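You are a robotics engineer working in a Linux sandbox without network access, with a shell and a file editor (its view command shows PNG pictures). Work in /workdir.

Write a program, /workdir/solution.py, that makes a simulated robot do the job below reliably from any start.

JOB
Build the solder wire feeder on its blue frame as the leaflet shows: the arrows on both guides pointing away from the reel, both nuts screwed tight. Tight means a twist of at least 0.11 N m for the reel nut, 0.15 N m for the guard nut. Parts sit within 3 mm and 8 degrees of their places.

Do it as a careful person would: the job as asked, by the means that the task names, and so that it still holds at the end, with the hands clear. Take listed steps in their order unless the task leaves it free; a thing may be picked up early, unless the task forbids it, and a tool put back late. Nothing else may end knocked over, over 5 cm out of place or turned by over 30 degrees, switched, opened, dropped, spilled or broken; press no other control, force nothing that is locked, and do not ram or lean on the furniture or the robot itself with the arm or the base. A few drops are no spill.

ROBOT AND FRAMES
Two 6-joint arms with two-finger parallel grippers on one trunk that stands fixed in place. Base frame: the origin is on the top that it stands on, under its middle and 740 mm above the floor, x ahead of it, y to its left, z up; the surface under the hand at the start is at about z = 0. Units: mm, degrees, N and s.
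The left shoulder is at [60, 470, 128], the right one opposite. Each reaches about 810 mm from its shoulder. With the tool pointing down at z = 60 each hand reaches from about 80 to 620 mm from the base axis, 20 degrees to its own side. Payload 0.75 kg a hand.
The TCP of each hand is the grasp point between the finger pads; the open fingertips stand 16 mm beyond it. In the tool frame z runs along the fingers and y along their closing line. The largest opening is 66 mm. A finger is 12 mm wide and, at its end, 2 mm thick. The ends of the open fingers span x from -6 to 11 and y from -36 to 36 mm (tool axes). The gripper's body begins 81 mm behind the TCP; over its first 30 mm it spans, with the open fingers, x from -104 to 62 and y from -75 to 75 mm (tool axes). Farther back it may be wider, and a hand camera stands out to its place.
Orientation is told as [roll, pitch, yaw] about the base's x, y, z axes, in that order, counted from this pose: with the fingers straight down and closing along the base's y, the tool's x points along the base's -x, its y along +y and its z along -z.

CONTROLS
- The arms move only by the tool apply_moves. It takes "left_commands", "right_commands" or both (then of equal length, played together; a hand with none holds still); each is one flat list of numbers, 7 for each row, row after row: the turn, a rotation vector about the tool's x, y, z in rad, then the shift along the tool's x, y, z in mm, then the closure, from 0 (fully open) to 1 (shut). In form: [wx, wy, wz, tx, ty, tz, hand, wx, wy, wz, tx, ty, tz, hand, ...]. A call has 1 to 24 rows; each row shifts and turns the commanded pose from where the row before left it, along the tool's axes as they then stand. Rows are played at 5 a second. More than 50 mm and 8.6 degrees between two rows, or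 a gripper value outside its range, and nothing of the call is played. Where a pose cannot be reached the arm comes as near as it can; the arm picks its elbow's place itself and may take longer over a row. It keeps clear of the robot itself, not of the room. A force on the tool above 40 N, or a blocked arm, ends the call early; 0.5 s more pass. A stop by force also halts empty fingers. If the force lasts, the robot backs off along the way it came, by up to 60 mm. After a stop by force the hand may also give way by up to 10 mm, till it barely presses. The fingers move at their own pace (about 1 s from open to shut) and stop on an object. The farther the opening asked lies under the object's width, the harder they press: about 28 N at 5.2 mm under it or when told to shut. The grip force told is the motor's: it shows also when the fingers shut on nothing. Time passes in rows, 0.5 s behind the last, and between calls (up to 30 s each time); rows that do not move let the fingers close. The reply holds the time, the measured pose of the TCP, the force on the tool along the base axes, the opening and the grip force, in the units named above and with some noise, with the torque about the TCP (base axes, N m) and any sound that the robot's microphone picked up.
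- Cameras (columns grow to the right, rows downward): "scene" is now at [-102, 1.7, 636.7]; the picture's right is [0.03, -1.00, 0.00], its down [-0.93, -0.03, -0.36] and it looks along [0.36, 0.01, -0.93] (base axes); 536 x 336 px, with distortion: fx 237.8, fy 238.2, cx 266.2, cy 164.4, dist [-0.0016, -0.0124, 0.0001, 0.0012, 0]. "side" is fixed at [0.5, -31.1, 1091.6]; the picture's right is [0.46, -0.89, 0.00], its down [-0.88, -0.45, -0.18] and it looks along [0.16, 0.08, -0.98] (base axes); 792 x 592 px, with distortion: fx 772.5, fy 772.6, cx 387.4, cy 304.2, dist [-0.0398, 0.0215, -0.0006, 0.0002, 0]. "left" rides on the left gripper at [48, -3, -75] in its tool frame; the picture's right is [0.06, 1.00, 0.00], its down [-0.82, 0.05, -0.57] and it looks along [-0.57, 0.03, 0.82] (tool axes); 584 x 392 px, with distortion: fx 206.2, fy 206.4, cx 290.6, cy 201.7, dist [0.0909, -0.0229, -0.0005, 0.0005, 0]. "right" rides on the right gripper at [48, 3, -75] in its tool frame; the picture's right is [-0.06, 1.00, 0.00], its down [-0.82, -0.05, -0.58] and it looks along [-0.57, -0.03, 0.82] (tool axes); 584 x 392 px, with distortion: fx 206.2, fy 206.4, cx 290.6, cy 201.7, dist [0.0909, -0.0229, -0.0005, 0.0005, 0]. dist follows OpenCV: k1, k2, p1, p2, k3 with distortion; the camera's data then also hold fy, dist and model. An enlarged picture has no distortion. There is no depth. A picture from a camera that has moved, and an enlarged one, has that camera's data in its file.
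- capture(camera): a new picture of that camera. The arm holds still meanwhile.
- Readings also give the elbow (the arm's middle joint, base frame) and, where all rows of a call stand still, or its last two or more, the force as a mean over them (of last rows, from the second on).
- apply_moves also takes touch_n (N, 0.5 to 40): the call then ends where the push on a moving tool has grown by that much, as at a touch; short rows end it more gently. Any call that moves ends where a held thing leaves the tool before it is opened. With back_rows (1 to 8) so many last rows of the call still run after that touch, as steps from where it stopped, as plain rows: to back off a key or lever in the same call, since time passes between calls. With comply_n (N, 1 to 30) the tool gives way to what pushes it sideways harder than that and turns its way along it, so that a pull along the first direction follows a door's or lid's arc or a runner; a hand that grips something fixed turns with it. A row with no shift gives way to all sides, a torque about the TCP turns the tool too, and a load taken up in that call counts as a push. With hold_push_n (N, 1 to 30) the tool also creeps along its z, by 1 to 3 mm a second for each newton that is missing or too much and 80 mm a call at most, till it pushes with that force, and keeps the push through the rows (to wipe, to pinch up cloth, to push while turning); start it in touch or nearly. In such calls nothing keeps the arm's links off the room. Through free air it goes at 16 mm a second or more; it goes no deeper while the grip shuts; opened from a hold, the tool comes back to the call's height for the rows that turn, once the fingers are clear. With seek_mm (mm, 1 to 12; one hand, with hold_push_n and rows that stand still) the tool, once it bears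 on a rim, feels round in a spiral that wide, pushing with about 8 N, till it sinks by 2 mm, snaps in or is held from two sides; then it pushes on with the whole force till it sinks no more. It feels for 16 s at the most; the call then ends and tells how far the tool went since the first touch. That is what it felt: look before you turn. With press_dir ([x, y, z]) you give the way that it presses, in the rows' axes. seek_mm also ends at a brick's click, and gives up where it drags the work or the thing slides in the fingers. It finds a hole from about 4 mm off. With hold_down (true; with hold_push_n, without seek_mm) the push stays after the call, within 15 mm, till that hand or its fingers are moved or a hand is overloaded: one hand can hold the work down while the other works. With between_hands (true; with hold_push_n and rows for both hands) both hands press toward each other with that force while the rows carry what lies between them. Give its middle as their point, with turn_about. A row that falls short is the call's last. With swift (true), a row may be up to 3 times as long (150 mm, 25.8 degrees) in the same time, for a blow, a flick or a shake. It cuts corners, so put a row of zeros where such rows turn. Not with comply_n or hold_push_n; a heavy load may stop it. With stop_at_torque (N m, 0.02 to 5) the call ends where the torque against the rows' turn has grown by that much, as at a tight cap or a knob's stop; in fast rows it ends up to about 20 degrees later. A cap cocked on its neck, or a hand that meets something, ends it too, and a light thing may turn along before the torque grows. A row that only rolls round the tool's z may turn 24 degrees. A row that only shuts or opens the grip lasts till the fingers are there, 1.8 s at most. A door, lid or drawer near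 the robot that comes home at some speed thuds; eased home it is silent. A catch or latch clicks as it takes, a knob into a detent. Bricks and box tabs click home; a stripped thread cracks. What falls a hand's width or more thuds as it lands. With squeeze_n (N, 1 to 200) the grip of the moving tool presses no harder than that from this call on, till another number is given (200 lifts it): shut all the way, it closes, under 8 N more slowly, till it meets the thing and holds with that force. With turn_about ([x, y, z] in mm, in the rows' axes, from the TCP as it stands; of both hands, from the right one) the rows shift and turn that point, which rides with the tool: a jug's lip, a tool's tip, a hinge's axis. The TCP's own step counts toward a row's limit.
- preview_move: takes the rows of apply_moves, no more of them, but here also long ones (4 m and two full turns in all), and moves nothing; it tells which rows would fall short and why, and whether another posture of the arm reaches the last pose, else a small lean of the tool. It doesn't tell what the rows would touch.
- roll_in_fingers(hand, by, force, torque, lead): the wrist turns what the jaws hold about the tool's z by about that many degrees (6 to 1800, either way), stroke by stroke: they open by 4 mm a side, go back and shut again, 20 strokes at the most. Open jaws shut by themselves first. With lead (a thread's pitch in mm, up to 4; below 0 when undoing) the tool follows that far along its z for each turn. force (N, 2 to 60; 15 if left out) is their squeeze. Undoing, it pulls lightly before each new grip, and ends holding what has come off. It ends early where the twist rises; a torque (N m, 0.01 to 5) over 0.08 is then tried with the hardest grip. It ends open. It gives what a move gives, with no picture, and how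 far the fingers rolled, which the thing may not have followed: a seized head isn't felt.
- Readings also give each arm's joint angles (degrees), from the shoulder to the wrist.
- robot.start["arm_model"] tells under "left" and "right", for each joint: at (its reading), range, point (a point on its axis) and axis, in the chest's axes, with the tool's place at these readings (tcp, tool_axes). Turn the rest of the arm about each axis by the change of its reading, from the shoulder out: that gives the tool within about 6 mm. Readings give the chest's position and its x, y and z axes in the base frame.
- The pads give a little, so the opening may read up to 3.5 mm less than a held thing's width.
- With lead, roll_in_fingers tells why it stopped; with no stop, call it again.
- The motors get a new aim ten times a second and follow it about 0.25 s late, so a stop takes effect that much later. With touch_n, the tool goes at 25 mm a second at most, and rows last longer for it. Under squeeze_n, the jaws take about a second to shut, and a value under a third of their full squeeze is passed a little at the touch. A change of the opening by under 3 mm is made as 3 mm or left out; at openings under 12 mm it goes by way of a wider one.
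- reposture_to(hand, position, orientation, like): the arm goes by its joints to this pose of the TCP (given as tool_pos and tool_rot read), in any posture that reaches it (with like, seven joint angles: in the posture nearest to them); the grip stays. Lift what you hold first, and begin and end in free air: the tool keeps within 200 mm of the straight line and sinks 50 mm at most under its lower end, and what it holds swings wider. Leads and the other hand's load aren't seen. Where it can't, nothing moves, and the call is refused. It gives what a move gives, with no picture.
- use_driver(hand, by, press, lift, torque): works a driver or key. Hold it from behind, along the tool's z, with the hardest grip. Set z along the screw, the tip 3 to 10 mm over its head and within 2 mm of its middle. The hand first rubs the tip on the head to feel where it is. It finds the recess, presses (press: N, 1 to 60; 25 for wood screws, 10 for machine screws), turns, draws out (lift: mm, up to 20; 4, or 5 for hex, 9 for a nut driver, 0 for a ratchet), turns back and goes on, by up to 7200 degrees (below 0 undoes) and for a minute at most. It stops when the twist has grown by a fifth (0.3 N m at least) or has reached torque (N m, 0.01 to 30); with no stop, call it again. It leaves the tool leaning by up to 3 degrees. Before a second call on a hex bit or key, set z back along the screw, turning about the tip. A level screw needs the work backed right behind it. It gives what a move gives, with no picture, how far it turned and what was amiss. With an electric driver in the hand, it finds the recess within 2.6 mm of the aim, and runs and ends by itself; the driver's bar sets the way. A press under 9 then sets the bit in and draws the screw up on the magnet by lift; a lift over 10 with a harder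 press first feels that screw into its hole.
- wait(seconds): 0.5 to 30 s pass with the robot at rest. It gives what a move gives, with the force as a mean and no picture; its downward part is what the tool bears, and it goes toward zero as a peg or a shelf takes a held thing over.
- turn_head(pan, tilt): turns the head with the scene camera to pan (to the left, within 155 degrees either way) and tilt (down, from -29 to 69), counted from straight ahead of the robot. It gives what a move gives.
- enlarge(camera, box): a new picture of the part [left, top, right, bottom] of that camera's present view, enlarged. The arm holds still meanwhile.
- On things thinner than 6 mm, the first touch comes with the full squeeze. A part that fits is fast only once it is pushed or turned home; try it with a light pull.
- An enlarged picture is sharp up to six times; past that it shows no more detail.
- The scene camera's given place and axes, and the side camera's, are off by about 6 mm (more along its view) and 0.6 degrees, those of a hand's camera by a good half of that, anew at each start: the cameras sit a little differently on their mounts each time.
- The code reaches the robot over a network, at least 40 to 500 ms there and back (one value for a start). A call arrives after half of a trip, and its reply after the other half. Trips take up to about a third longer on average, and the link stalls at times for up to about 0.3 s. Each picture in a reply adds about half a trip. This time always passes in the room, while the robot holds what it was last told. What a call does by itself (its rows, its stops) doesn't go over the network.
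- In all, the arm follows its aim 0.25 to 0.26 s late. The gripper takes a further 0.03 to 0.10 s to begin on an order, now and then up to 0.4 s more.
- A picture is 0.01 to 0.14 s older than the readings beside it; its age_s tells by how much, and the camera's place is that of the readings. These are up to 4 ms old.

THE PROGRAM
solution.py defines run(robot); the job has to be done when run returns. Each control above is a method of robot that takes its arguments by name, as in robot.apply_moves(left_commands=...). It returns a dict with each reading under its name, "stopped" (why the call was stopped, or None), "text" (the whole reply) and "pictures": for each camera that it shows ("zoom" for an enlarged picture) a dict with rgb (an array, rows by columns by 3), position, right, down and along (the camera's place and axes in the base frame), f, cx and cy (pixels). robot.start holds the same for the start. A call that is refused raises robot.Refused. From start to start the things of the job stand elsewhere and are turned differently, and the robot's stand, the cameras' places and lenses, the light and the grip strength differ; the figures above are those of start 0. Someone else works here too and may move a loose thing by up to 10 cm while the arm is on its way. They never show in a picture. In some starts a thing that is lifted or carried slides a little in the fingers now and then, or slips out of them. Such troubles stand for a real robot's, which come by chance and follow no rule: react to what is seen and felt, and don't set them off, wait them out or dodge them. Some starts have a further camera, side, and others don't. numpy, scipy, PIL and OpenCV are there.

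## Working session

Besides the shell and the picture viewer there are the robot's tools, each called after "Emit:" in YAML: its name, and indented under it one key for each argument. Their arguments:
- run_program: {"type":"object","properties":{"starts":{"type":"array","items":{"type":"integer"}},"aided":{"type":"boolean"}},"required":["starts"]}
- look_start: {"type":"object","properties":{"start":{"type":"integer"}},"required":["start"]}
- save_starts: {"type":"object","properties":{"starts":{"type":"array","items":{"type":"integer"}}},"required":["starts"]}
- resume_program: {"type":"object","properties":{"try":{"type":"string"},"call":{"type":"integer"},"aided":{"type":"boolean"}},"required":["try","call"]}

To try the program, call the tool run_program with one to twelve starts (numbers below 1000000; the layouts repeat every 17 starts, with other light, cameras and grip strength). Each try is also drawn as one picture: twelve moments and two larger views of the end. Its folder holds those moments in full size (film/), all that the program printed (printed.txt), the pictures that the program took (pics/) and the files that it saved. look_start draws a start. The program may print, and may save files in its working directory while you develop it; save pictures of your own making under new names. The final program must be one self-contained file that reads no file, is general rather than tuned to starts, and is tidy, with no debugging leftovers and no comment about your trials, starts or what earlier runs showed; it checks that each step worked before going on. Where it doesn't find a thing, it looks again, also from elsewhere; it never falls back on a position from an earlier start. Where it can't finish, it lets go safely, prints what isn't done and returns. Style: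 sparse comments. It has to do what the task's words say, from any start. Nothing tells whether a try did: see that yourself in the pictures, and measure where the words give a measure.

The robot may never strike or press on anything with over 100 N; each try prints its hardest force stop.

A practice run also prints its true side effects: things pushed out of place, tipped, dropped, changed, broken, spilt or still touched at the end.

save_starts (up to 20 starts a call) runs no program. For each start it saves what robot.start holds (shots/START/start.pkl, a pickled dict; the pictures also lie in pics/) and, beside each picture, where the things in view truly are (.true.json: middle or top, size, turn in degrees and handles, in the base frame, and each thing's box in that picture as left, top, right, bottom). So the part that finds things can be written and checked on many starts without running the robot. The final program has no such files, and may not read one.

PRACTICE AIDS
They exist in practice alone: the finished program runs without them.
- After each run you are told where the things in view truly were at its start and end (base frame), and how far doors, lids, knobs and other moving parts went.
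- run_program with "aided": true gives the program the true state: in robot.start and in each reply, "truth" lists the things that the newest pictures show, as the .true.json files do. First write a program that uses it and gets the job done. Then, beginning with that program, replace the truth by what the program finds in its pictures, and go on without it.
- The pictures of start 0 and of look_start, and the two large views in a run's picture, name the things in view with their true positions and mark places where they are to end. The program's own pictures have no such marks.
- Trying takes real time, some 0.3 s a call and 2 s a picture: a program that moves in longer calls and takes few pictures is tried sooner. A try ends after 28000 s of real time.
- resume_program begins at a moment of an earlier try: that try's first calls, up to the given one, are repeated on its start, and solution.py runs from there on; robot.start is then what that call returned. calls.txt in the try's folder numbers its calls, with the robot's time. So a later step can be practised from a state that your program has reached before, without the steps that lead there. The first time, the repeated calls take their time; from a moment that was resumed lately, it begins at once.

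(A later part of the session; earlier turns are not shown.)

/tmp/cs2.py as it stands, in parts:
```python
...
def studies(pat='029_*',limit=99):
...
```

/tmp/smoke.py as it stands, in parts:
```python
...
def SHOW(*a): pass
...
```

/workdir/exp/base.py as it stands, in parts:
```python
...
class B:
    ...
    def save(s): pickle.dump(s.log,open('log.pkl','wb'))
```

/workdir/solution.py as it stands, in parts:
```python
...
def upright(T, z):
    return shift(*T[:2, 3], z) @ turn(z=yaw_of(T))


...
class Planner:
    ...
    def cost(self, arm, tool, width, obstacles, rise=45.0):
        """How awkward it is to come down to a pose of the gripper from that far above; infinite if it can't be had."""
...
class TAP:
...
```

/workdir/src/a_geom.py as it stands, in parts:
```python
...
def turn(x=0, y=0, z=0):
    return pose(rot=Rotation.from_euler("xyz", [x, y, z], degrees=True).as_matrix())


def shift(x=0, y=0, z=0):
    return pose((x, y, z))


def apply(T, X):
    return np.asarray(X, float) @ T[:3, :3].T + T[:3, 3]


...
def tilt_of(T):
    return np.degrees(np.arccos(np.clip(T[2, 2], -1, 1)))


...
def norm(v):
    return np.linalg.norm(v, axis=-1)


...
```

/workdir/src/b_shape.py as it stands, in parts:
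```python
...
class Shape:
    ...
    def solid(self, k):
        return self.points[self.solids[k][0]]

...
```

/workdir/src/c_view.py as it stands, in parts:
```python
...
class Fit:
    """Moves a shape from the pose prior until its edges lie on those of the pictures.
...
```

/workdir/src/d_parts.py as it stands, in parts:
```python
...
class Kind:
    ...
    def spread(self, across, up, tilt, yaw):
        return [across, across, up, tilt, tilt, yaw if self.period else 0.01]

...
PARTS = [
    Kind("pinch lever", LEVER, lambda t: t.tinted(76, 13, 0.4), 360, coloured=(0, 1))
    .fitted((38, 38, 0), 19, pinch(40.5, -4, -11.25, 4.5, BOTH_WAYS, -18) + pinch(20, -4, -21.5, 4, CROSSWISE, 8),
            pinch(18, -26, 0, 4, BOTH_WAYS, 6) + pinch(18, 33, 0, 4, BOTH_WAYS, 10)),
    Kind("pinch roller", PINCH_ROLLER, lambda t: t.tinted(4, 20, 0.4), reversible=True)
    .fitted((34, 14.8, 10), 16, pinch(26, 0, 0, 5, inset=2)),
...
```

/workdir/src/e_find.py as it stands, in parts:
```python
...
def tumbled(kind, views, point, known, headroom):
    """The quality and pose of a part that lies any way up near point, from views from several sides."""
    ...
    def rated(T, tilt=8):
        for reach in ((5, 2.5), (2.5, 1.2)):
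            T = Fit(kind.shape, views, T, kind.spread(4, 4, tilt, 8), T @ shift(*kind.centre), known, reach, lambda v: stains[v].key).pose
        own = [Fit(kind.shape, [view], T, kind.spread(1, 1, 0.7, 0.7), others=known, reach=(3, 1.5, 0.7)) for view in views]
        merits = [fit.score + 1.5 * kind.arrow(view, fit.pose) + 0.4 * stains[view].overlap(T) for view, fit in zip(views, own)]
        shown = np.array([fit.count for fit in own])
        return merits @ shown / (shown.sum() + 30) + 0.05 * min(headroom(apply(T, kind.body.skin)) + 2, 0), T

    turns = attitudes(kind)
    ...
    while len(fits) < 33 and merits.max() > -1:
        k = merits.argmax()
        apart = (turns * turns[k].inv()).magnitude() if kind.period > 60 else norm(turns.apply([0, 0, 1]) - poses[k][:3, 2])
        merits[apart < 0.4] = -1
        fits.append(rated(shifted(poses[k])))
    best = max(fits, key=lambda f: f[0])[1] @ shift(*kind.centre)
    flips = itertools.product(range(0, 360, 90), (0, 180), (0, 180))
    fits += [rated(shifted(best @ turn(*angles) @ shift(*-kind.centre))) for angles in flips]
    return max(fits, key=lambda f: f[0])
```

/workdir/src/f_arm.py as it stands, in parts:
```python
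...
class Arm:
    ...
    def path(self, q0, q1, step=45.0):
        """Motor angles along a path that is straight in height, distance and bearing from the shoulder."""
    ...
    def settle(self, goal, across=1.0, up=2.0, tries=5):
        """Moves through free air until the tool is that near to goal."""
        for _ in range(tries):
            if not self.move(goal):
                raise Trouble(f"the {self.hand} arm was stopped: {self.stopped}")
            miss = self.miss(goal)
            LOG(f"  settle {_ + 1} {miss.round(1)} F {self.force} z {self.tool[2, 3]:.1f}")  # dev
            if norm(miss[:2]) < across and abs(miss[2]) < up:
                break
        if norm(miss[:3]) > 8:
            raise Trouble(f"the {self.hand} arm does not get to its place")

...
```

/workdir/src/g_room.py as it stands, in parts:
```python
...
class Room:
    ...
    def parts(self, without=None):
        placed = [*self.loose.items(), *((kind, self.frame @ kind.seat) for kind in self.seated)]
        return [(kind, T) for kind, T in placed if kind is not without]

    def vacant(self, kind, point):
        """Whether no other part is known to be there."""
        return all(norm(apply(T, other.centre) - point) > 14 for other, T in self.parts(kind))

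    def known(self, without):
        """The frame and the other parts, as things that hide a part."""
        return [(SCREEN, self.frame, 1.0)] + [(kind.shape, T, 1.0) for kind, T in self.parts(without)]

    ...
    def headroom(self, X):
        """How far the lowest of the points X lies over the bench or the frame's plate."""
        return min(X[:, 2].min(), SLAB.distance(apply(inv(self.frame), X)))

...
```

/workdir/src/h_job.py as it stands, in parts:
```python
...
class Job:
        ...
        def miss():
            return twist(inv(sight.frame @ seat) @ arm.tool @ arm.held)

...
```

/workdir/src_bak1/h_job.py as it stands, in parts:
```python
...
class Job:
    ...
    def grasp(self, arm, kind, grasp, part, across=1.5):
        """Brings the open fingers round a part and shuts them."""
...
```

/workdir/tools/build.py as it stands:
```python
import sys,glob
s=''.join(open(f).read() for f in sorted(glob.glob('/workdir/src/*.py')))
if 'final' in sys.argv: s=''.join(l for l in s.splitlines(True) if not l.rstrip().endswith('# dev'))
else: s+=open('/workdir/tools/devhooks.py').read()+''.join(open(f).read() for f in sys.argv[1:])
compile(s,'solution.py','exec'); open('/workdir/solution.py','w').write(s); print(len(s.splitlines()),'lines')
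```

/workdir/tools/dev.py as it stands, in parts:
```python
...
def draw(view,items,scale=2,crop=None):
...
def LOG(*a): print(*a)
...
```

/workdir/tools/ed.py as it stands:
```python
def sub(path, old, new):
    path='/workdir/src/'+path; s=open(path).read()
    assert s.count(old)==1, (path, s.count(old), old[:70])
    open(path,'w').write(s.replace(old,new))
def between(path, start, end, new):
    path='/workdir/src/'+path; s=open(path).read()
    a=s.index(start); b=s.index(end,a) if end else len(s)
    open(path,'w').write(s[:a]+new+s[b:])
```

```bash
cd /workdir; cat src/c_view.py; nproc; cat /tmp/cs.py | head -30
```

```text
# ---------------------------------------------------------------- pictures and edge fitting

class View:
    """A picture with its lens, and its camera's pose as the robot reads it."""

    def __init__(self, picture):
        self.rgb = np.asarray(picture["rgb"], np.float32)
        self.smooth = cv2.GaussianBlur(self.rgb, (0, 0), 0.7)
        axes = np.array([picture["right"], picture["down"], picture["along"]], float).T
        self.pose = pose(picture["position"], Rotation.from_matrix(axes).as_matrix())
        self.f = np.array([picture["f"], picture.get("fy", picture["f"])], float)
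        self.centre = np.array([picture["cx"], picture["cy"]], float)
        self.dist = np.array(picture.get("dist", np.zeros(5)), float)
        self.size = np.array(self.rgb.shape[1::-1])
        self.fingers = self.tool = self.joints = None

    def pixels(self, X):
        cam = apply(inv(self.pose), X)
        x, y = np.moveaxis(np.clip(cam[..., :2] / np.maximum(cam[..., 2:], 1e-3), -1.75, 1.75), -1, 0)
        k1, k2, p1, p2, k3 = self.dist
        r2 = x * x + y * y
        held = np.minimum(r2, 3.0)
        gain = 1 + held * (k1 + held * (k2 + held * k3))
        bent = [x * gain + 2 * p1 * x * y + p2 * (r2 + 2 * x * x), y * gain + p1 * (r2 + 2 * y * y) + 2 * p2 * x * y]
        return np.stack(bent, -1) * self.f + self.centre

    def rays(self, uv):
        lens = np.array([[self.f[0], 0, self.centre[0]], [0, self.f[1], self.centre[1]], [0, 0, 1]])
        flat = cv2.undistortPoints(np.array(uv, float).reshape(-1, 1, 2), lens, self.dist).reshape(-1, 2)
        return np.c_[flat, np.ones(len(flat))] @ self.pose[:3, :3].T

    def on_plane(self, uv, z, T=np.eye(4)):
        """Where pixels meet the plane at height z of the frame T, in that frame."""
        eye, rays = apply(inv(T), self.pose[:3, 3]), self.rays(uv) @ T[:3, :3]
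        return eye + rays * ((z - eye[2]) / np.minimum(rays[:, 2], -1e-3))[:, None]

    def inside(self, uv, margin=0):
        return np.all((uv >= margin) & (uv <= self.size - 1 - margin), axis=-1)

    def sample(self, image, uv):
        uv = uv.astype(np.float32)
        return cv2.remap(image, uv[..., 0], uv[..., 1], cv2.INTER_LINEAR, borderMode=cv2.BORDER_REPLICATE)


class Trace:
    """Points on a shape's visible edges in one view, and the picture's edges across each of them."""

    def __init__(self, shape, T, view, others=(), spacing=4.0):
        self.view = view
        edges = shape.edges(view, T)
        i, j = edges[:, 0].astype(int), edges[:, 1].astype(int)
        world = apply(T, shape.points)
        depth = apply(inv(view.pose), world)[:, 2]
        span = norm(world[i] - world[j]) * view.f[0] / np.minimum(depth[i], depth[j]).clip(40)
        span = np.where(span < 30, norm(view.pixels(world[i]) - view.pixels(world[j])), span)
        total = np.r_[0, np.cumsum(span)]
        at = np.arange(spacing / 2, total[-1], spacing)
        e = np.searchsorted(total, at, side="right") - 1
        t = (at - total[e]) / span[e]
        X = world[i[e]] * (1 - t[:, None]) + world[j[e]] * t[:, None]
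        keep = view.inside(view.pixels(X), 3)
        eye = view.pose[:3, 3]
        raised = apply(inv(T), X) + np.outer(i[e] >= shape.first_bore, [0, 0, 1.5])
        keep[keep] = ~shape.hides(apply(inv(T), eye), raised[keep], skip=edges[e[keep], 3])
        for other, To, margin in others:
            keep[keep] = ~other.hides(apply(inv(To), eye), apply(inv(To), X[keep]), margin)
        e, X = e[keep], X[keep]
        self.i, self.j, self.t = i[e], j[e], t[keep]
        self.weight, self.solid = edges[e, 2], edges[e, 3].astype(int)
        self.local = apply(inv(T), X)
        self.uv = view.pixels(X)
        way = world[self.j] - world[self.i]
        along = view.pixels(X + 0.1 * way / norm(way)[:, None]) - self.uv
        self.along = along / norm(along)[:, None].clip(1e-9)
        self.normal = self.along[:, ::-1] * [1, -1]
        self.px_per_mm = view.f[0] / norm(X - eye)

    def search(self, reach, key=None):
        """Offsets and strengths of the edges within reach pixels; key is the thing's colour map."""
        steps = np.arange(-int(reach) - 3, int(reach) + 4, dtype=float)
        line = self.uv[:, None] + self.normal[:, None] * steps[:, None]
        strips = [self.view.sample(self.view.smooth, line + self.along[:, None] * d) for d in (-1.5, 0, 1.5)]
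        colour = np.mean(strips, axis=0)
        slope = norm(colour[:, 2:] - colour[:, :-2])
        left, mid, right = slope[:, :-2], slope[:, 1:-1], slope[:, 2:]
        peak = (mid >= left) & (mid > right) & self.view.inside(line[:, 2:-2], 1)
        self.offsets = steps[2:-2] + 0.5 * (left - right) / np.minimum(left - 2 * mid + right, -1e-6) * peak
        contrast = mid / (12 + 0.12 * colour[:, 2:-2].max(-1))
        self.strength = peak * contrast ** 2 / (1 + contrast ** 2)
        if key is not None:
            inner = self.view.sample(key, line)
            drop = (inner[:, :-4] - inner[:, 4:]).clip(0, 1)
            self.strength *= np.where(self.solid[:, None] >= 0, 0.3 + 0.7 * np.sqrt(drop), 1)

    def match(self, T, sigma):
        """Distance of each point to its likeliest edge (px) and how well that edge fits, from 0 to 1."""
        moved = ((self.view.pixels(apply(T, self.local)) - self.uv) * self.normal).sum(1)
        gap = self.offsets - moved[:, None]
        merit = self.strength * np.exp(-0.5 * (gap / np.reshape(sigma, (-1, 1))) ** 2)
        best = merit.argmax(1)
        rows = np.arange(len(best))
        return gap[rows, best], merit[rows, best]

    def jacobian(self, T, axes):
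        """Pixels across the edge for each mm and degree that the thing moves along and about axes."""
        X = apply(T, self.local)
        here = self.view.pixels(X)
        grad = np.stack([((self.view.pixels(X + 0.01 * a) - here) * self.normal).sum(1) * 100 for a in axes[:3, :3].T], 1)
        return np.c_[grad, np.radians(np.cross(apply(inv(axes), X), grad))]


class Fit:
    """Moves a shape from the pose prior until its edges lie on those of the pictures.

    spread is the prior's uncertainty (3 x mm, 3 x degrees) along and about axes. score tells how well the
    edges fit, from 0 to 1, and weakest the same for those that fix its x or its y.
    """

    def __init__(self, shape, views, prior, spread, axes=None, others=(), reach=(3, 1.2, 0.5), key=None, start=None):
        axes = prior if axes is None else axes
        stiffness = np.diag(1 / np.square(np.asarray(spread, float)))
        T = prior if start is None else start
        self.pose, self.score, self.weakest, self.count, self.spread = T, 0.0, 0.0, 0, np.asarray(spread, float)
        for mm in reach:
            traces = [t for t in (Trace(shape, T, v, others) for v in views) if len(t.uv) > 3]
            if not traces:
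                return
            for t in traces:
                t.reach = float(np.clip(mm * np.median(t.px_per_mm), 2.0, 40))
                t.search(t.reach * 1.5, key(t.view) if key else None)
            for narrow in (0.8, 0.6, 0.45, 0.35, 0.35):
                H = stiffness.copy()
                g = -stiffness @ twist(inv(axes) @ T @ inv(prior) @ axes)
                for t in traces:
                    gap, merit = t.match(T, max(t.reach * narrow, 0.8))
                    J = t.jacobian(T, axes)
                    w = 0.25 * merit * t.weight / (0.3 ** 2 + (0.12 * t.px_per_mm) ** 2 + (0.1 * t.reach) ** 2)
                    H += J.T @ (J * w[:, None])
                    g += J.T @ (w * gap)
                T = axes @ untwist(np.linalg.solve(H, g)) @ inv(axes) @ T
        merit = np.concatenate([t.match(T, np.hypot(0.7, 0.2 * t.px_per_mm))[1] for t in traces])
        weight = np.concatenate([t.weight for t in traces])
        self.pose, self.traces, self.count = T, traces, len(weight)
        self.score = float(merit @ weight / weight.sum())
        telling = np.vstack([t.jacobian(T, T)[:, :2] / t.px_per_mm[:, None] for t in traces]) ** 2 * weight[:, None]
        self.weakest = float((merit @ telling / (telling.sum(0) + 5)).min())
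        self.spread = np.sqrt(np.diag(inv(H)))


def best_of(fits):
    return max(fits, key=lambda fit: fit.score)


def hidden_by(view, others):
    """Which pixels of a picture the given shapes cover."""
    width, height = view.size
    uv = np.stack(np.meshgrid(np.arange(1.5, width, 4), np.arange(1.5, height, 4)), -1)
    eye = view.pose[:3, 3]
    X = eye + 600 * view.rays(uv)
    hidden = np.any([shape.hides(apply(inv(T), eye), apply(inv(T), X), margin) for shape, T, margin in others], axis=0)
    return cv2.resize(hidden.reshape(uv.shape[:2]).astype(np.uint8), (int(width), int(height)), interpolation=cv2.INTER_NEAREST)
2
exec(open('/workdir/tools/dev.py').read())
KIND={k.name:k for k in PARTS}
def cases(pat='028_*'):
    for d in sorted(glob.glob(f'/workdir/runs/{pat}')):
        if not os.path.exists(d+'/cases.pkl'): continue
        for i,c in enumerate(pickle.load(open(d+'/cases.pkl','rb'))):
            vs=[]
            for dd in c['views']:
                v=View.__new__(View); v.__dict__.update(dd); v.rgb=v.rgb.astype(np.float32); v.smooth=cv2.GaussianBlur(v.rgb,(0,0),0.7)
                v.fingers=(fingers(v.fingers[0]),v.tool,1.5); vs.append(v)
            c['views']=vs; c['id']=d.split('start')[1]+'.'+str(i); c['k']=KIND[c['kind']]
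            yield c
```

```bash
cd /workdir; cat > /tmp/f2.py <<'E'
exec(open('/tmp/cs2.py').read())
for pat in ('030_*','029_*'):
  for c in studies(pat,limit=7):
    k=c['k']
    if not k.torque or c['q']<0.5: continue
    T=c['T']; known=c['room'].known(k); vs=c['views']
    F=T@shift(z=2*k.shape.solid(0)[:,2].mean())@turn(x=180)
    out=[]
    for X in (T,F):
        for oth in (known,):
            f=Fit(k.shape,vs,X,k.spread(1,1,1,1),others=oth,reach=(2,1,.5))
            own=[Fit(k.shape,[v],f.pose,k.spread(1,1,.7,.7),others=oth,reach=(3,1.5,.7)) for v in vs]
            out.append(f"{f.score:.2f} "+' '.join(f'{o.score:.2f}({o.count})' for o in own))
    print(c['id'],k.name,c['q'],f"tilt {tilt_of(T):.0f} z {T[2,3]:.0f}",' | '.join(out),flush=True)
    if c['id']=='64.539':
        Image.fromarray(np.vstack([np.hstack([draw(v,[(k.shape,X,known)],1) for v in vs]) for X in (T,F)])).save('/tmp/s64.png')
E
python3 /tmp/f2.py
```

```text
63.623 guard nut 0.82 tilt 178 z 18 0.48 0.52(245) 0.52(245) 0.56(241) | 0.54 0.57(186) 0.55(186) 0.55(183)
63.668 guard nut 0.86 tilt 90 z 13 0.50 0.53(192) 0.63(171) 0.64(165) | 0.32 0.44(171) 0.34(194) 0.37(181)
63.716 guard nut 1.01 tilt 1 z -0 0.53 0.72(190) 0.74(187) 0.73(188) | 0.32 0.40(253) 0.41(252) 0.41(253)
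64.539 guard nut 0.76 tilt 3 z 58 0.48 0.54(178) 0.64(167) 0.50(192) | 0.38 0.48(208) 0.50(238) 0.46(235)
67.756 guard nut 0.76 tilt 179 z 21 0.36 0.46(250) 0.49(245) 0.44(245) | 0.42 0.50(192) 0.53(186) 0.48(183)
67.806 guard nut 0.89 tilt 91 z 13 0.40 0.66(193) 0.61(173) 0.54(175) | 0.28 0.51(171) 0.33(197) 0.39(171)
67.851 guard nut 0.98 tilt 1 z 0 0.44 0.71(195) 0.71(185) 0.72(183) | 0.27 0.38(255) 0.39(250) 0.39(247)
67.1125 reel nut 0.88 tilt 0 z -0 0.39 0.67(234) 0.63(230) 0.68(224) | 0.24 0.37(304) 0.35(300) 0.38(296)
68.698 guard nut 0.92 tilt 1 z 83 0.53 0.58(138) 0.61(153) 0.64(229) | 0.34 0.44(170) 0.41(195) 0.35(297)
70.608 guard nut 0.92 tilt 53 z 6 0.53 0.62(170) 0.63(167) 0.67(182) | 0.30 0.34(191) 0.34(185) 0.37(211)
71.534 guard nut 0.76 tilt 180 z 18 0.40 0.46(244) 0.48(245) 0.46(243) | 0.50 0.53(185) 0.53(185) 0.53(183)
71.577 guard nut 0.8 tilt 90 z 13 0.50 0.48(191) 0.56(171) 0.55(167) | 0.32 0.38(170) 0.30(194) 0.31(185)
71.622 guard nut 0.98 tilt 1 z -0 0.61 0.70(186) 0.70(189) 0.70(188) | 0.34 0.38(250) 0.38(252) 0.38(252)
71.991 reel nut 0.96 tilt 90 z 19 0.50 0.65(230) 0.68(208) 0.64(200) | 0.31 0.48(205) 0.38(235) 0.35(219)
71.1039 reel nut 1.01 tilt 2 z 1 0.44 0.69(229) 0.70(228) 0.68(230) | 0.27 0.37(309) 0.40(302) 0.38(306)
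72.541 guard nut 0.96 tilt 0 z 1 0.62 0.75(179) 0.69(166) 0.70(152) | 0.34 0.41(224) 0.38(220) 0.35(202)
74.1006 reel nut 0.91 tilt 1 z 1 0.37 0.63(227) 0.57(226) 0.62(231) | 0.21 0.34(310) 0.31(302) 0.35(302)
51.475 guard nut 0.51 tilt 91 z 11 0.41 0.76(5) 0.46(156) 0.49(168) | 0.31 0.00(0) 0.34(136) 0.41(145)
52.603 guard nut 1.04 tilt 1 z 1 0.34 0.71(185) 0.72(191) 0.71(194) | 0.20 0.38(247) 0.41(255) 0.38(254)
53.590 guard nut 1.05 tilt 0 z 1 0.61 0.71(184) 0.75(190) 0.70(191) | 0.35 0.39(249) 0.41(253) 0.37(254)
53.618 guard nut 1.07 tilt 1 z 1 0.64 0.71(186) 0.74(190) 0.74(191) | 0.36 0.39(252) 0.42(253) 0.40(254)
55.463 guard nut 0.85 tilt 90 z 14 0.52 0.53(200) 0.54(177) 0.56(169) | 0.35 0.44(177) 0.37(182) 0.34(192)
55.510 guard nut 0.99 tilt 52 z 7 0.63 0.65(166) 0.61(170) 0.70(193) | 0.34 0.36(183) 0.32(188) 0.38(255)
57.715 guard nut 1.07 tilt 1 z 1 0.52 0.72(191) 0.74(187) 0.75(185) | 0.31 0.39(252) 0.41(250) 0.41(251)
58.461 guard nut 0.91 tilt 179 z 51 0.48 0.60(245) 0.57(242) 0.58(244) | 0.58 0.70(181) 0.64(182) 0.66(183)
58.507 guard nut 0.91 tilt 90 z 13 0.51 0.66(170) 0.56(183) 0.53(194) | 0.35 0.36(194) 0.44(165) 0.42(173)
58.556 guard nut 1.09 tilt 0 z -0 0.64 0.75(186) 0.76(188) 0.75(191) | 0.36 0.41(248) 0.41(252) 0.42(252)
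59.756 guard nut 0.96 tilt 52 z 7 0.46 0.61(185) 0.66(192) 0.61(168) | 0.26 0.29(216) 0.37(255) 0.34(186)
59.1100 reel nut 0.5 tilt 2 z 0 0.54 0.56(152) 0.57(141) 0.75(80) | 0.30 0.29(192) 0.30(192) 0.39(115)
59.1131 reel nut 0.54 tilt 2 z 0 0.53 0.59(164) 0.55(164) 0.75(90) | 0.29 0.31(223) 0.30(223) 0.36(124)
59.1151 reel nut 0.55 tilt 117 z 63 0.24 0.15(171) 0.51(59) 0.50(51) | 0.23 0.07(127) 0.51(53) 0.53(42)
59.1195 reel nut 0.66 tilt 77 z 14 0.30 0.15(116) 0.54(14) 0.69(40) | 0.31 0.18(100) 0.55(14) 0.70(57)
59.1307 reel nut 0.64 tilt 76 z 14 0.32 0.24(131) 0.61(13) 0.67(43) | 0.35 0.19(97) 0.58(12) 0.73(61)
```

View /tmp/s64.png

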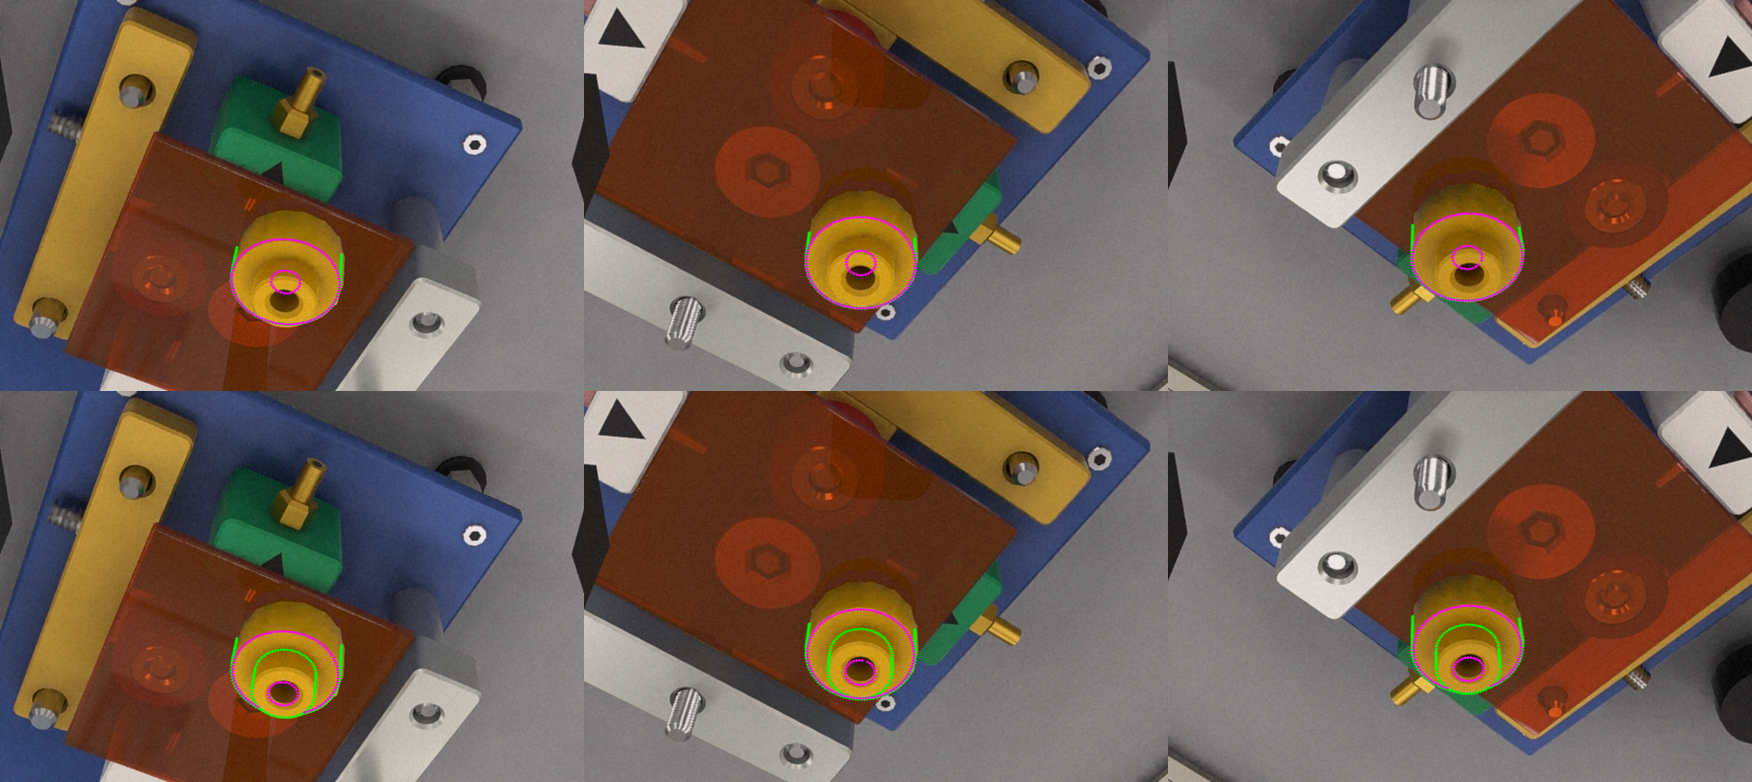

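```bash
cd /workdir; cat > /tmp/e1.py <<'E'
import sys; sys.path.insert(0,'/workdir/tools')
from ed import *
sub('e_find.py','''        return merits @ shown / (shown.sum() + 30) + 0.05 * min(headroom(apply(T, kind.body.skin)) + 2, 0), T
''','''        faint = 0.12 * (kind.torque and tilt_of(T) > 150)  # a nut's collar hardly shows against its head
        return merits @ shown / (shown.sum() + 30) + faint + 0.05 * min(headroom(apply(T, kind.body.skin)) + 2, 0), T
''')
sub('e_find.py','''    return max(fits, key=lambda f: f[0])
''','''    LOG("tumbled", [round(max([f[0] for f in fits if low <= tilt_of(f[1]) < high], default=0), 2) for low, high in ((0, 30), (30, 150), (150, 181))])  # dev
    return max(fits, key=lambda f: f[0])
''')
sub('g_room.py','''        """Whether no other part is known to be there."""
        return all(norm(apply(T, other.centre) - point) > 14 for other, T in self.parts(kind))
''','''        """Whether no other part of about its size is known to be there."""
        return all(norm(apply(T, other.centre) - point) > 14 for other, T in self.parts(kind) if other.size > 0.6 * kind.size)
''')
sub('f_arm.py','''        if norm(miss[:3]) > 8:
''','''        if norm(miss[:2]) > across + 6 or abs(miss[2]) > up + 5:
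''')
E
python3 /tmp/e1.py; cat tools/dev.py | head -30; python3 - <<'E'
exec(open('/workdir/tools/dev.py').read())
print([(k.name,round(k.size,1)) for k in PARTS])
E
grep -n "settle(" src/h_job.py
```

```text
import sys,json,pickle,glob,os,time
sys.path.insert(0,'/workdir/tools')
for _f in sorted(glob.glob('/workdir/src/*.py')):
    exec(compile(open(_f).read(),_f,'exec'))
from PIL import Image
from mont import mont
np.set_printoptions(precision=2,suppress=True,linewidth=170)
def loadpic(path):
    path=path.replace('.png','')
    d=json.load(open(path+'.json')); d['rgb']=np.array(Image.open(path+'.png').convert('RGB')); return d
def loadview(path):
    v=View(loadpic(path)); v.name=path; return v
def draw(view,items,scale=2,crop=None):
    im=cv2.resize(view.rgb.astype(np.uint8),None,fx=scale,fy=scale,interpolation=cv2.INTER_CUBIC)
    for it in items:
        shape,T=it[:2]; oth=it[2] if len(it)>2 else ()
        t=Trace(shape,T,view,oth,spacing=3.0)
        for (u,v),s in zip(t.uv,t.solid):
            cv2.circle(im,(int(((u+.5)*scale-.5)*16),int(((v+.5)*scale-.5)*16)),12,(0,255,0) if s>=0 else (255,0,255),-1,cv2.LINE_AA,4)
    if crop is not None: im=im[int(crop[1]*scale):int(crop[3]*scale),int(crop[0]*scale):int(crop[2]*scale)]
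    return im
import importlib.util as _iu
class _PM: pass
pm={k:v for k,v in globals().items() if not k.startswith('__')}
exec(open('/workdir/tools/pmodels.py').read(),pm)
def mount_of(hand):
    s=1 if hand=='left' else -1
    R=np.array([[.06*s,.998,0],[-.817,.049*s,-.575],[-.574,.035*s,.818]]).T
    return pose((48,-3*s,-75),Rotation.from_matrix(R).as_matrix())
def bundle(model,P,free,groups,sched=(2,1.2,.8,.6,.5,.5),psig=3.0,verbose=True):
[('pinch lever', np.float64(55.1)), ('pinch roller', np.float64(13.0)), ('drive roller', np.float64(12.6)), ('inlet guide', np.float64(17.0)), ('outlet guide', np.float64(16.0)), ('roller guard', np.float64(50.7)), ('guard nut', np.float64(12.6)), ('cork brake disc', np.float64(21.0)), ('wire reel', np.float64(27.0)), ('reel nut', np.float64(16.7))]
262:        arm.settle(arm.raised(part @ clear @ shift(z=-35), 0), 4, 6)
265:        arm.settle(part @ clear @ shift(z=-7), 1.5, 3)
269:        arm.settle(closer @ grasp.tool @ shift(z=-4), 2, 2.5)
285:        arm.settle(shift(z=20) @ arm.tool, 5, 8)
308:        arm.settle(goal(30), 5, 6)
310:            arm.settle(goal(8), 3, 3)
356:            arm.settle(arm.raised(goal(kind.entry + 22), 0), 4, 5)
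359:            arm.settle(goal(kind.entry + 8), 2, 2.5)
361:            arm.settle(shift(*aside) @ goal(kind.entry + 3), 0.7, 2.5, 7)
```

```bash
cd /workdir; cat > /tmp/f3.py <<'E'
exec(open('/tmp/cs2.py').read())
import itertools
LOG=lambda *a: print(*a,end=' ')
cs=[c for c in itertools.chain(studies('030_*',7),studies('029_*',1)) if c['k'].torque and c['q']>0.6 and c['id'][:2]!='59']
for c in cs[int(sys.argv[1])::2]:
    k=c['k']; q,T=tumbled(k,c['views'],c['point'],c['room'].known(k),c['room'].headroom)
    print(c['id'],k.name,f"q {c['q']:.2f}>{q:.2f} tilt {tilt_of(c['T']):.0f}>{tilt_of(T):.0f} z {T[2,3]:.0f}",flush=True)
E
(python3 /tmp/f3.py 0 > /tmp/o0 2>&1 &  python3 /tmp/f3.py 1 > /tmp/o1 2>&1; wait); cat /tmp/o0 /tmp/o1 | sed 's/np.float64//g'
```

```text
tumbled [(0.56), (0.38), (0.94)] 63.623 guard nut q 0.82>0.94 tilt 178>178 z 18
tumbled [(1.01), (0.59), (0.83)] 63.716 guard nut q 1.01>1.01 tilt 1>1 z -0
tumbled [(0.65), (0.49), (0.88)] 67.756 guard nut q 0.76>0.88 tilt 179>179 z 21
tumbled [(0.98), (0.58), (0.79)] 67.851 guard nut q 0.98>0.98 tilt 1>1 z 0
tumbled [(0.92), (0.6), (0.83)] 68.698 guard nut q 0.92>0.92 tilt 1>1 z 83
tumbled [(0.53), (0.35), (0.88)] 71.534 guard nut q 0.76>0.88 tilt 180>180 z 18
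tumbled [(0.98), (0.56), (0.8)] 71.622 guard nut q 0.98>0.98 tilt 1>1 z -0
tumbled [(1.01), (0.6), (0.8)] 71.1039 reel nut q 1.01>1.01 tilt 2>2 z 1
tumbled [(0.91), (0.56), (0.76)] 74.1006 reel nut q 0.91>0.91 tilt 1>1 z 1
tumbled [(1.0), (0.6), (0.82)] 53.590 guard nut q 1.05>1.00 tilt 0>0 z 1
tumbled [(0.5), (0.81), (0.57)] 55.463 guard nut q 0.85>0.81 tilt 90>90 z 14
tumbled [(1.02), (0.65), (0.83)] 57.715 guard nut q 1.07>1.02 tilt 1>1 z 1
tumbled [(0.52), (0.86), (0.6)] 58.507 guard nut q 0.91>0.86 tilt 90>90 z 13
tumbled [(0.52), (0.86), (0.58)] 63.668 guard nut q 0.86>0.86 tilt 90>90 z 13
tumbled [(0.76), (0.51), (0.82)] 64.539 guard nut q 0.76>0.82 tilt 3>176 z 83
tumbled [(0.48), (0.89), (0.55)] 67.806 guard nut q 0.89>0.89 tilt 91>91 z 13
tumbled [(0.88), (0.44), (0.72)] 67.1125 reel nut q 0.88>0.88 tilt 0>0 z -0
tumbled [(0.54), (0.92), (0.61)] 70.608 guard nut q 0.92>0.92 tilt 53>53 z 6
tumbled [(0.51), (0.8), (0.58)] 71.577 guard nut q 0.80>0.80 tilt 90>90 z 13
tumbled [(0.54), (0.96), (0.61)] 71.991 reel nut q 0.96>0.96 tilt 90>90 z 19
tumbled [(0.96), (0.56), (0.77)] 72.541 guard nut q 0.96>0.96 tilt 0>0 z 1
tumbled [(0.99), (0.6), (0.78)] 52.603 guard nut q 1.04>0.99 tilt 1>0 z 1
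tumbled [(1.01), (0.6), (0.83)] 53.618 guard nut q 1.07>1.01 tilt 1>1 z 1
tumbled [(0.58), (0.94), (0.65)] 55.510 guard nut q 0.99>0.94 tilt 52>52 z 7
tumbled [(0.73), (0.5), (0.99)] 58.461 guard nut q 0.91>0.99 tilt 179>179 z 51
tumbled [(1.04), (0.59), (0.84)] 58.556 guard nut q 1.09>1.04 tilt 0>0 z -0
```

```bash
cd /workdir; python3 tools/build.py final; python3 tools/lint.py | grep -v "unused local\|in top"; awk 'length>140{print FILENAME": "FNR": "length": "$0}' solution.py; python3 /tmp/smoke.py 2>&1 | tail -5; wc -l solution.py; sed -n 1,30p solution.py; grep -n "#" solution.py | grep -v "^[0-9]*:# ----"
```

```text
1877 lines
unused globals ['run']
unknown attrs ['Refused', '_replace', 'apply_moves', 'arm', 'capture', 'enlarge', 'equations', 'final', 'pick', 'preview_move', 'reposture_to', 'simplices', 'start', 'turn_head', 'volume', 'width', 'x']
unused defs/attrs ['run']
long lines [1539]
solution.py: 1539: 144:         before, now = (self.planner.cost(carry.arm, upright(T, 0) @ carry.grasp.tool, carry.grasp.width, obstacles) for T in (carry.pick, part))
sweep [-154.  156.] -64
0 reel nut left
sweep [-158.  152.] -128
[]
/workdir/runs/024_start6/pics/469_right.png [(np.float64(0.78), array([ 403., -250.,   -2.])), (np.float64(0.78), array([ 403., -250.,   -2.]))] 0.9220519065856934
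1877 solution.py
"""Builds the solder wire feeder with two arms, guided by the head and hand cameras."""
import collections
import functools
import itertools

import cv2
import numpy as np
from scipy.optimize import least_squares
from scipy.spatial import ConvexHull
from scipy.spatial.transform import Rotation


# ---------------------------------------------------------------- poses (4 x 4, mm and degrees)

def pose(p=(0, 0, 0), rot=None):
    T = np.eye(4)
    T[:3, 3] = p
    if rot is not None:
        T[:3, :3] = rot
    return T


def turn(x=0, y=0, z=0):
    return pose(rot=Rotation.from_euler("xyz", [x, y, z], degrees=True).as_matrix())


def shift(x=0, y=0, z=0):
    return pose((x, y, z))


720:        faint = 0.12 * (kind.torque and tilt_of(T) > 150)  # a nut's collar hardly shows against its head
```

```bash
cd /workdir; cat > /tmp/e2.py <<'E'
import sys; sys.path.insert(0,'/workdir/tools')
from ed import *
sub('h_job.py','''        before, now = (self.planner.cost(carry.arm, upright(T, 0) @ carry.grasp.tool, carry.grasp.width, obstacles) for T in (carry.pick, part))
''','''        before, now = (self.planner.cost(carry.arm, upright(T, 0) @ carry.grasp.tool, carry.grasp.width, obstacles)
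                       for T in (carry.pick, part))
''')
E
python3 /tmp/e2.py; python3 tools/build.py final; python3 tools/lint.py | grep -v "unused local\|in top"; python3 /tmp/smoke.py 2>&1 | tail -2; grep -c "LOG\|SHOW\|TAP" solution.py; rm -rf src_bak6; cp -r src src_bak6; cp solution.py /tmp/final_031.py
```

```text
1878 lines
unused globals ['run']
unknown attrs ['Refused', '_replace', 'apply_moves', 'arm', 'capture', 'enlarge', 'equations', 'final', 'pick', 'preview_move', 'reposture_to', 'simplices', 'start', 'turn_head', 'volume', 'width', 'x']
unused defs/attrs ['run']
long lines []
[]
/workdir/runs/024_start6/pics/469_right.png [(np.float64(0.78), array([ 403., -250.,   -2.])), (np.float64(0.78), array([ 403., -250.,   -2.]))] 0.847304105758667
0
```

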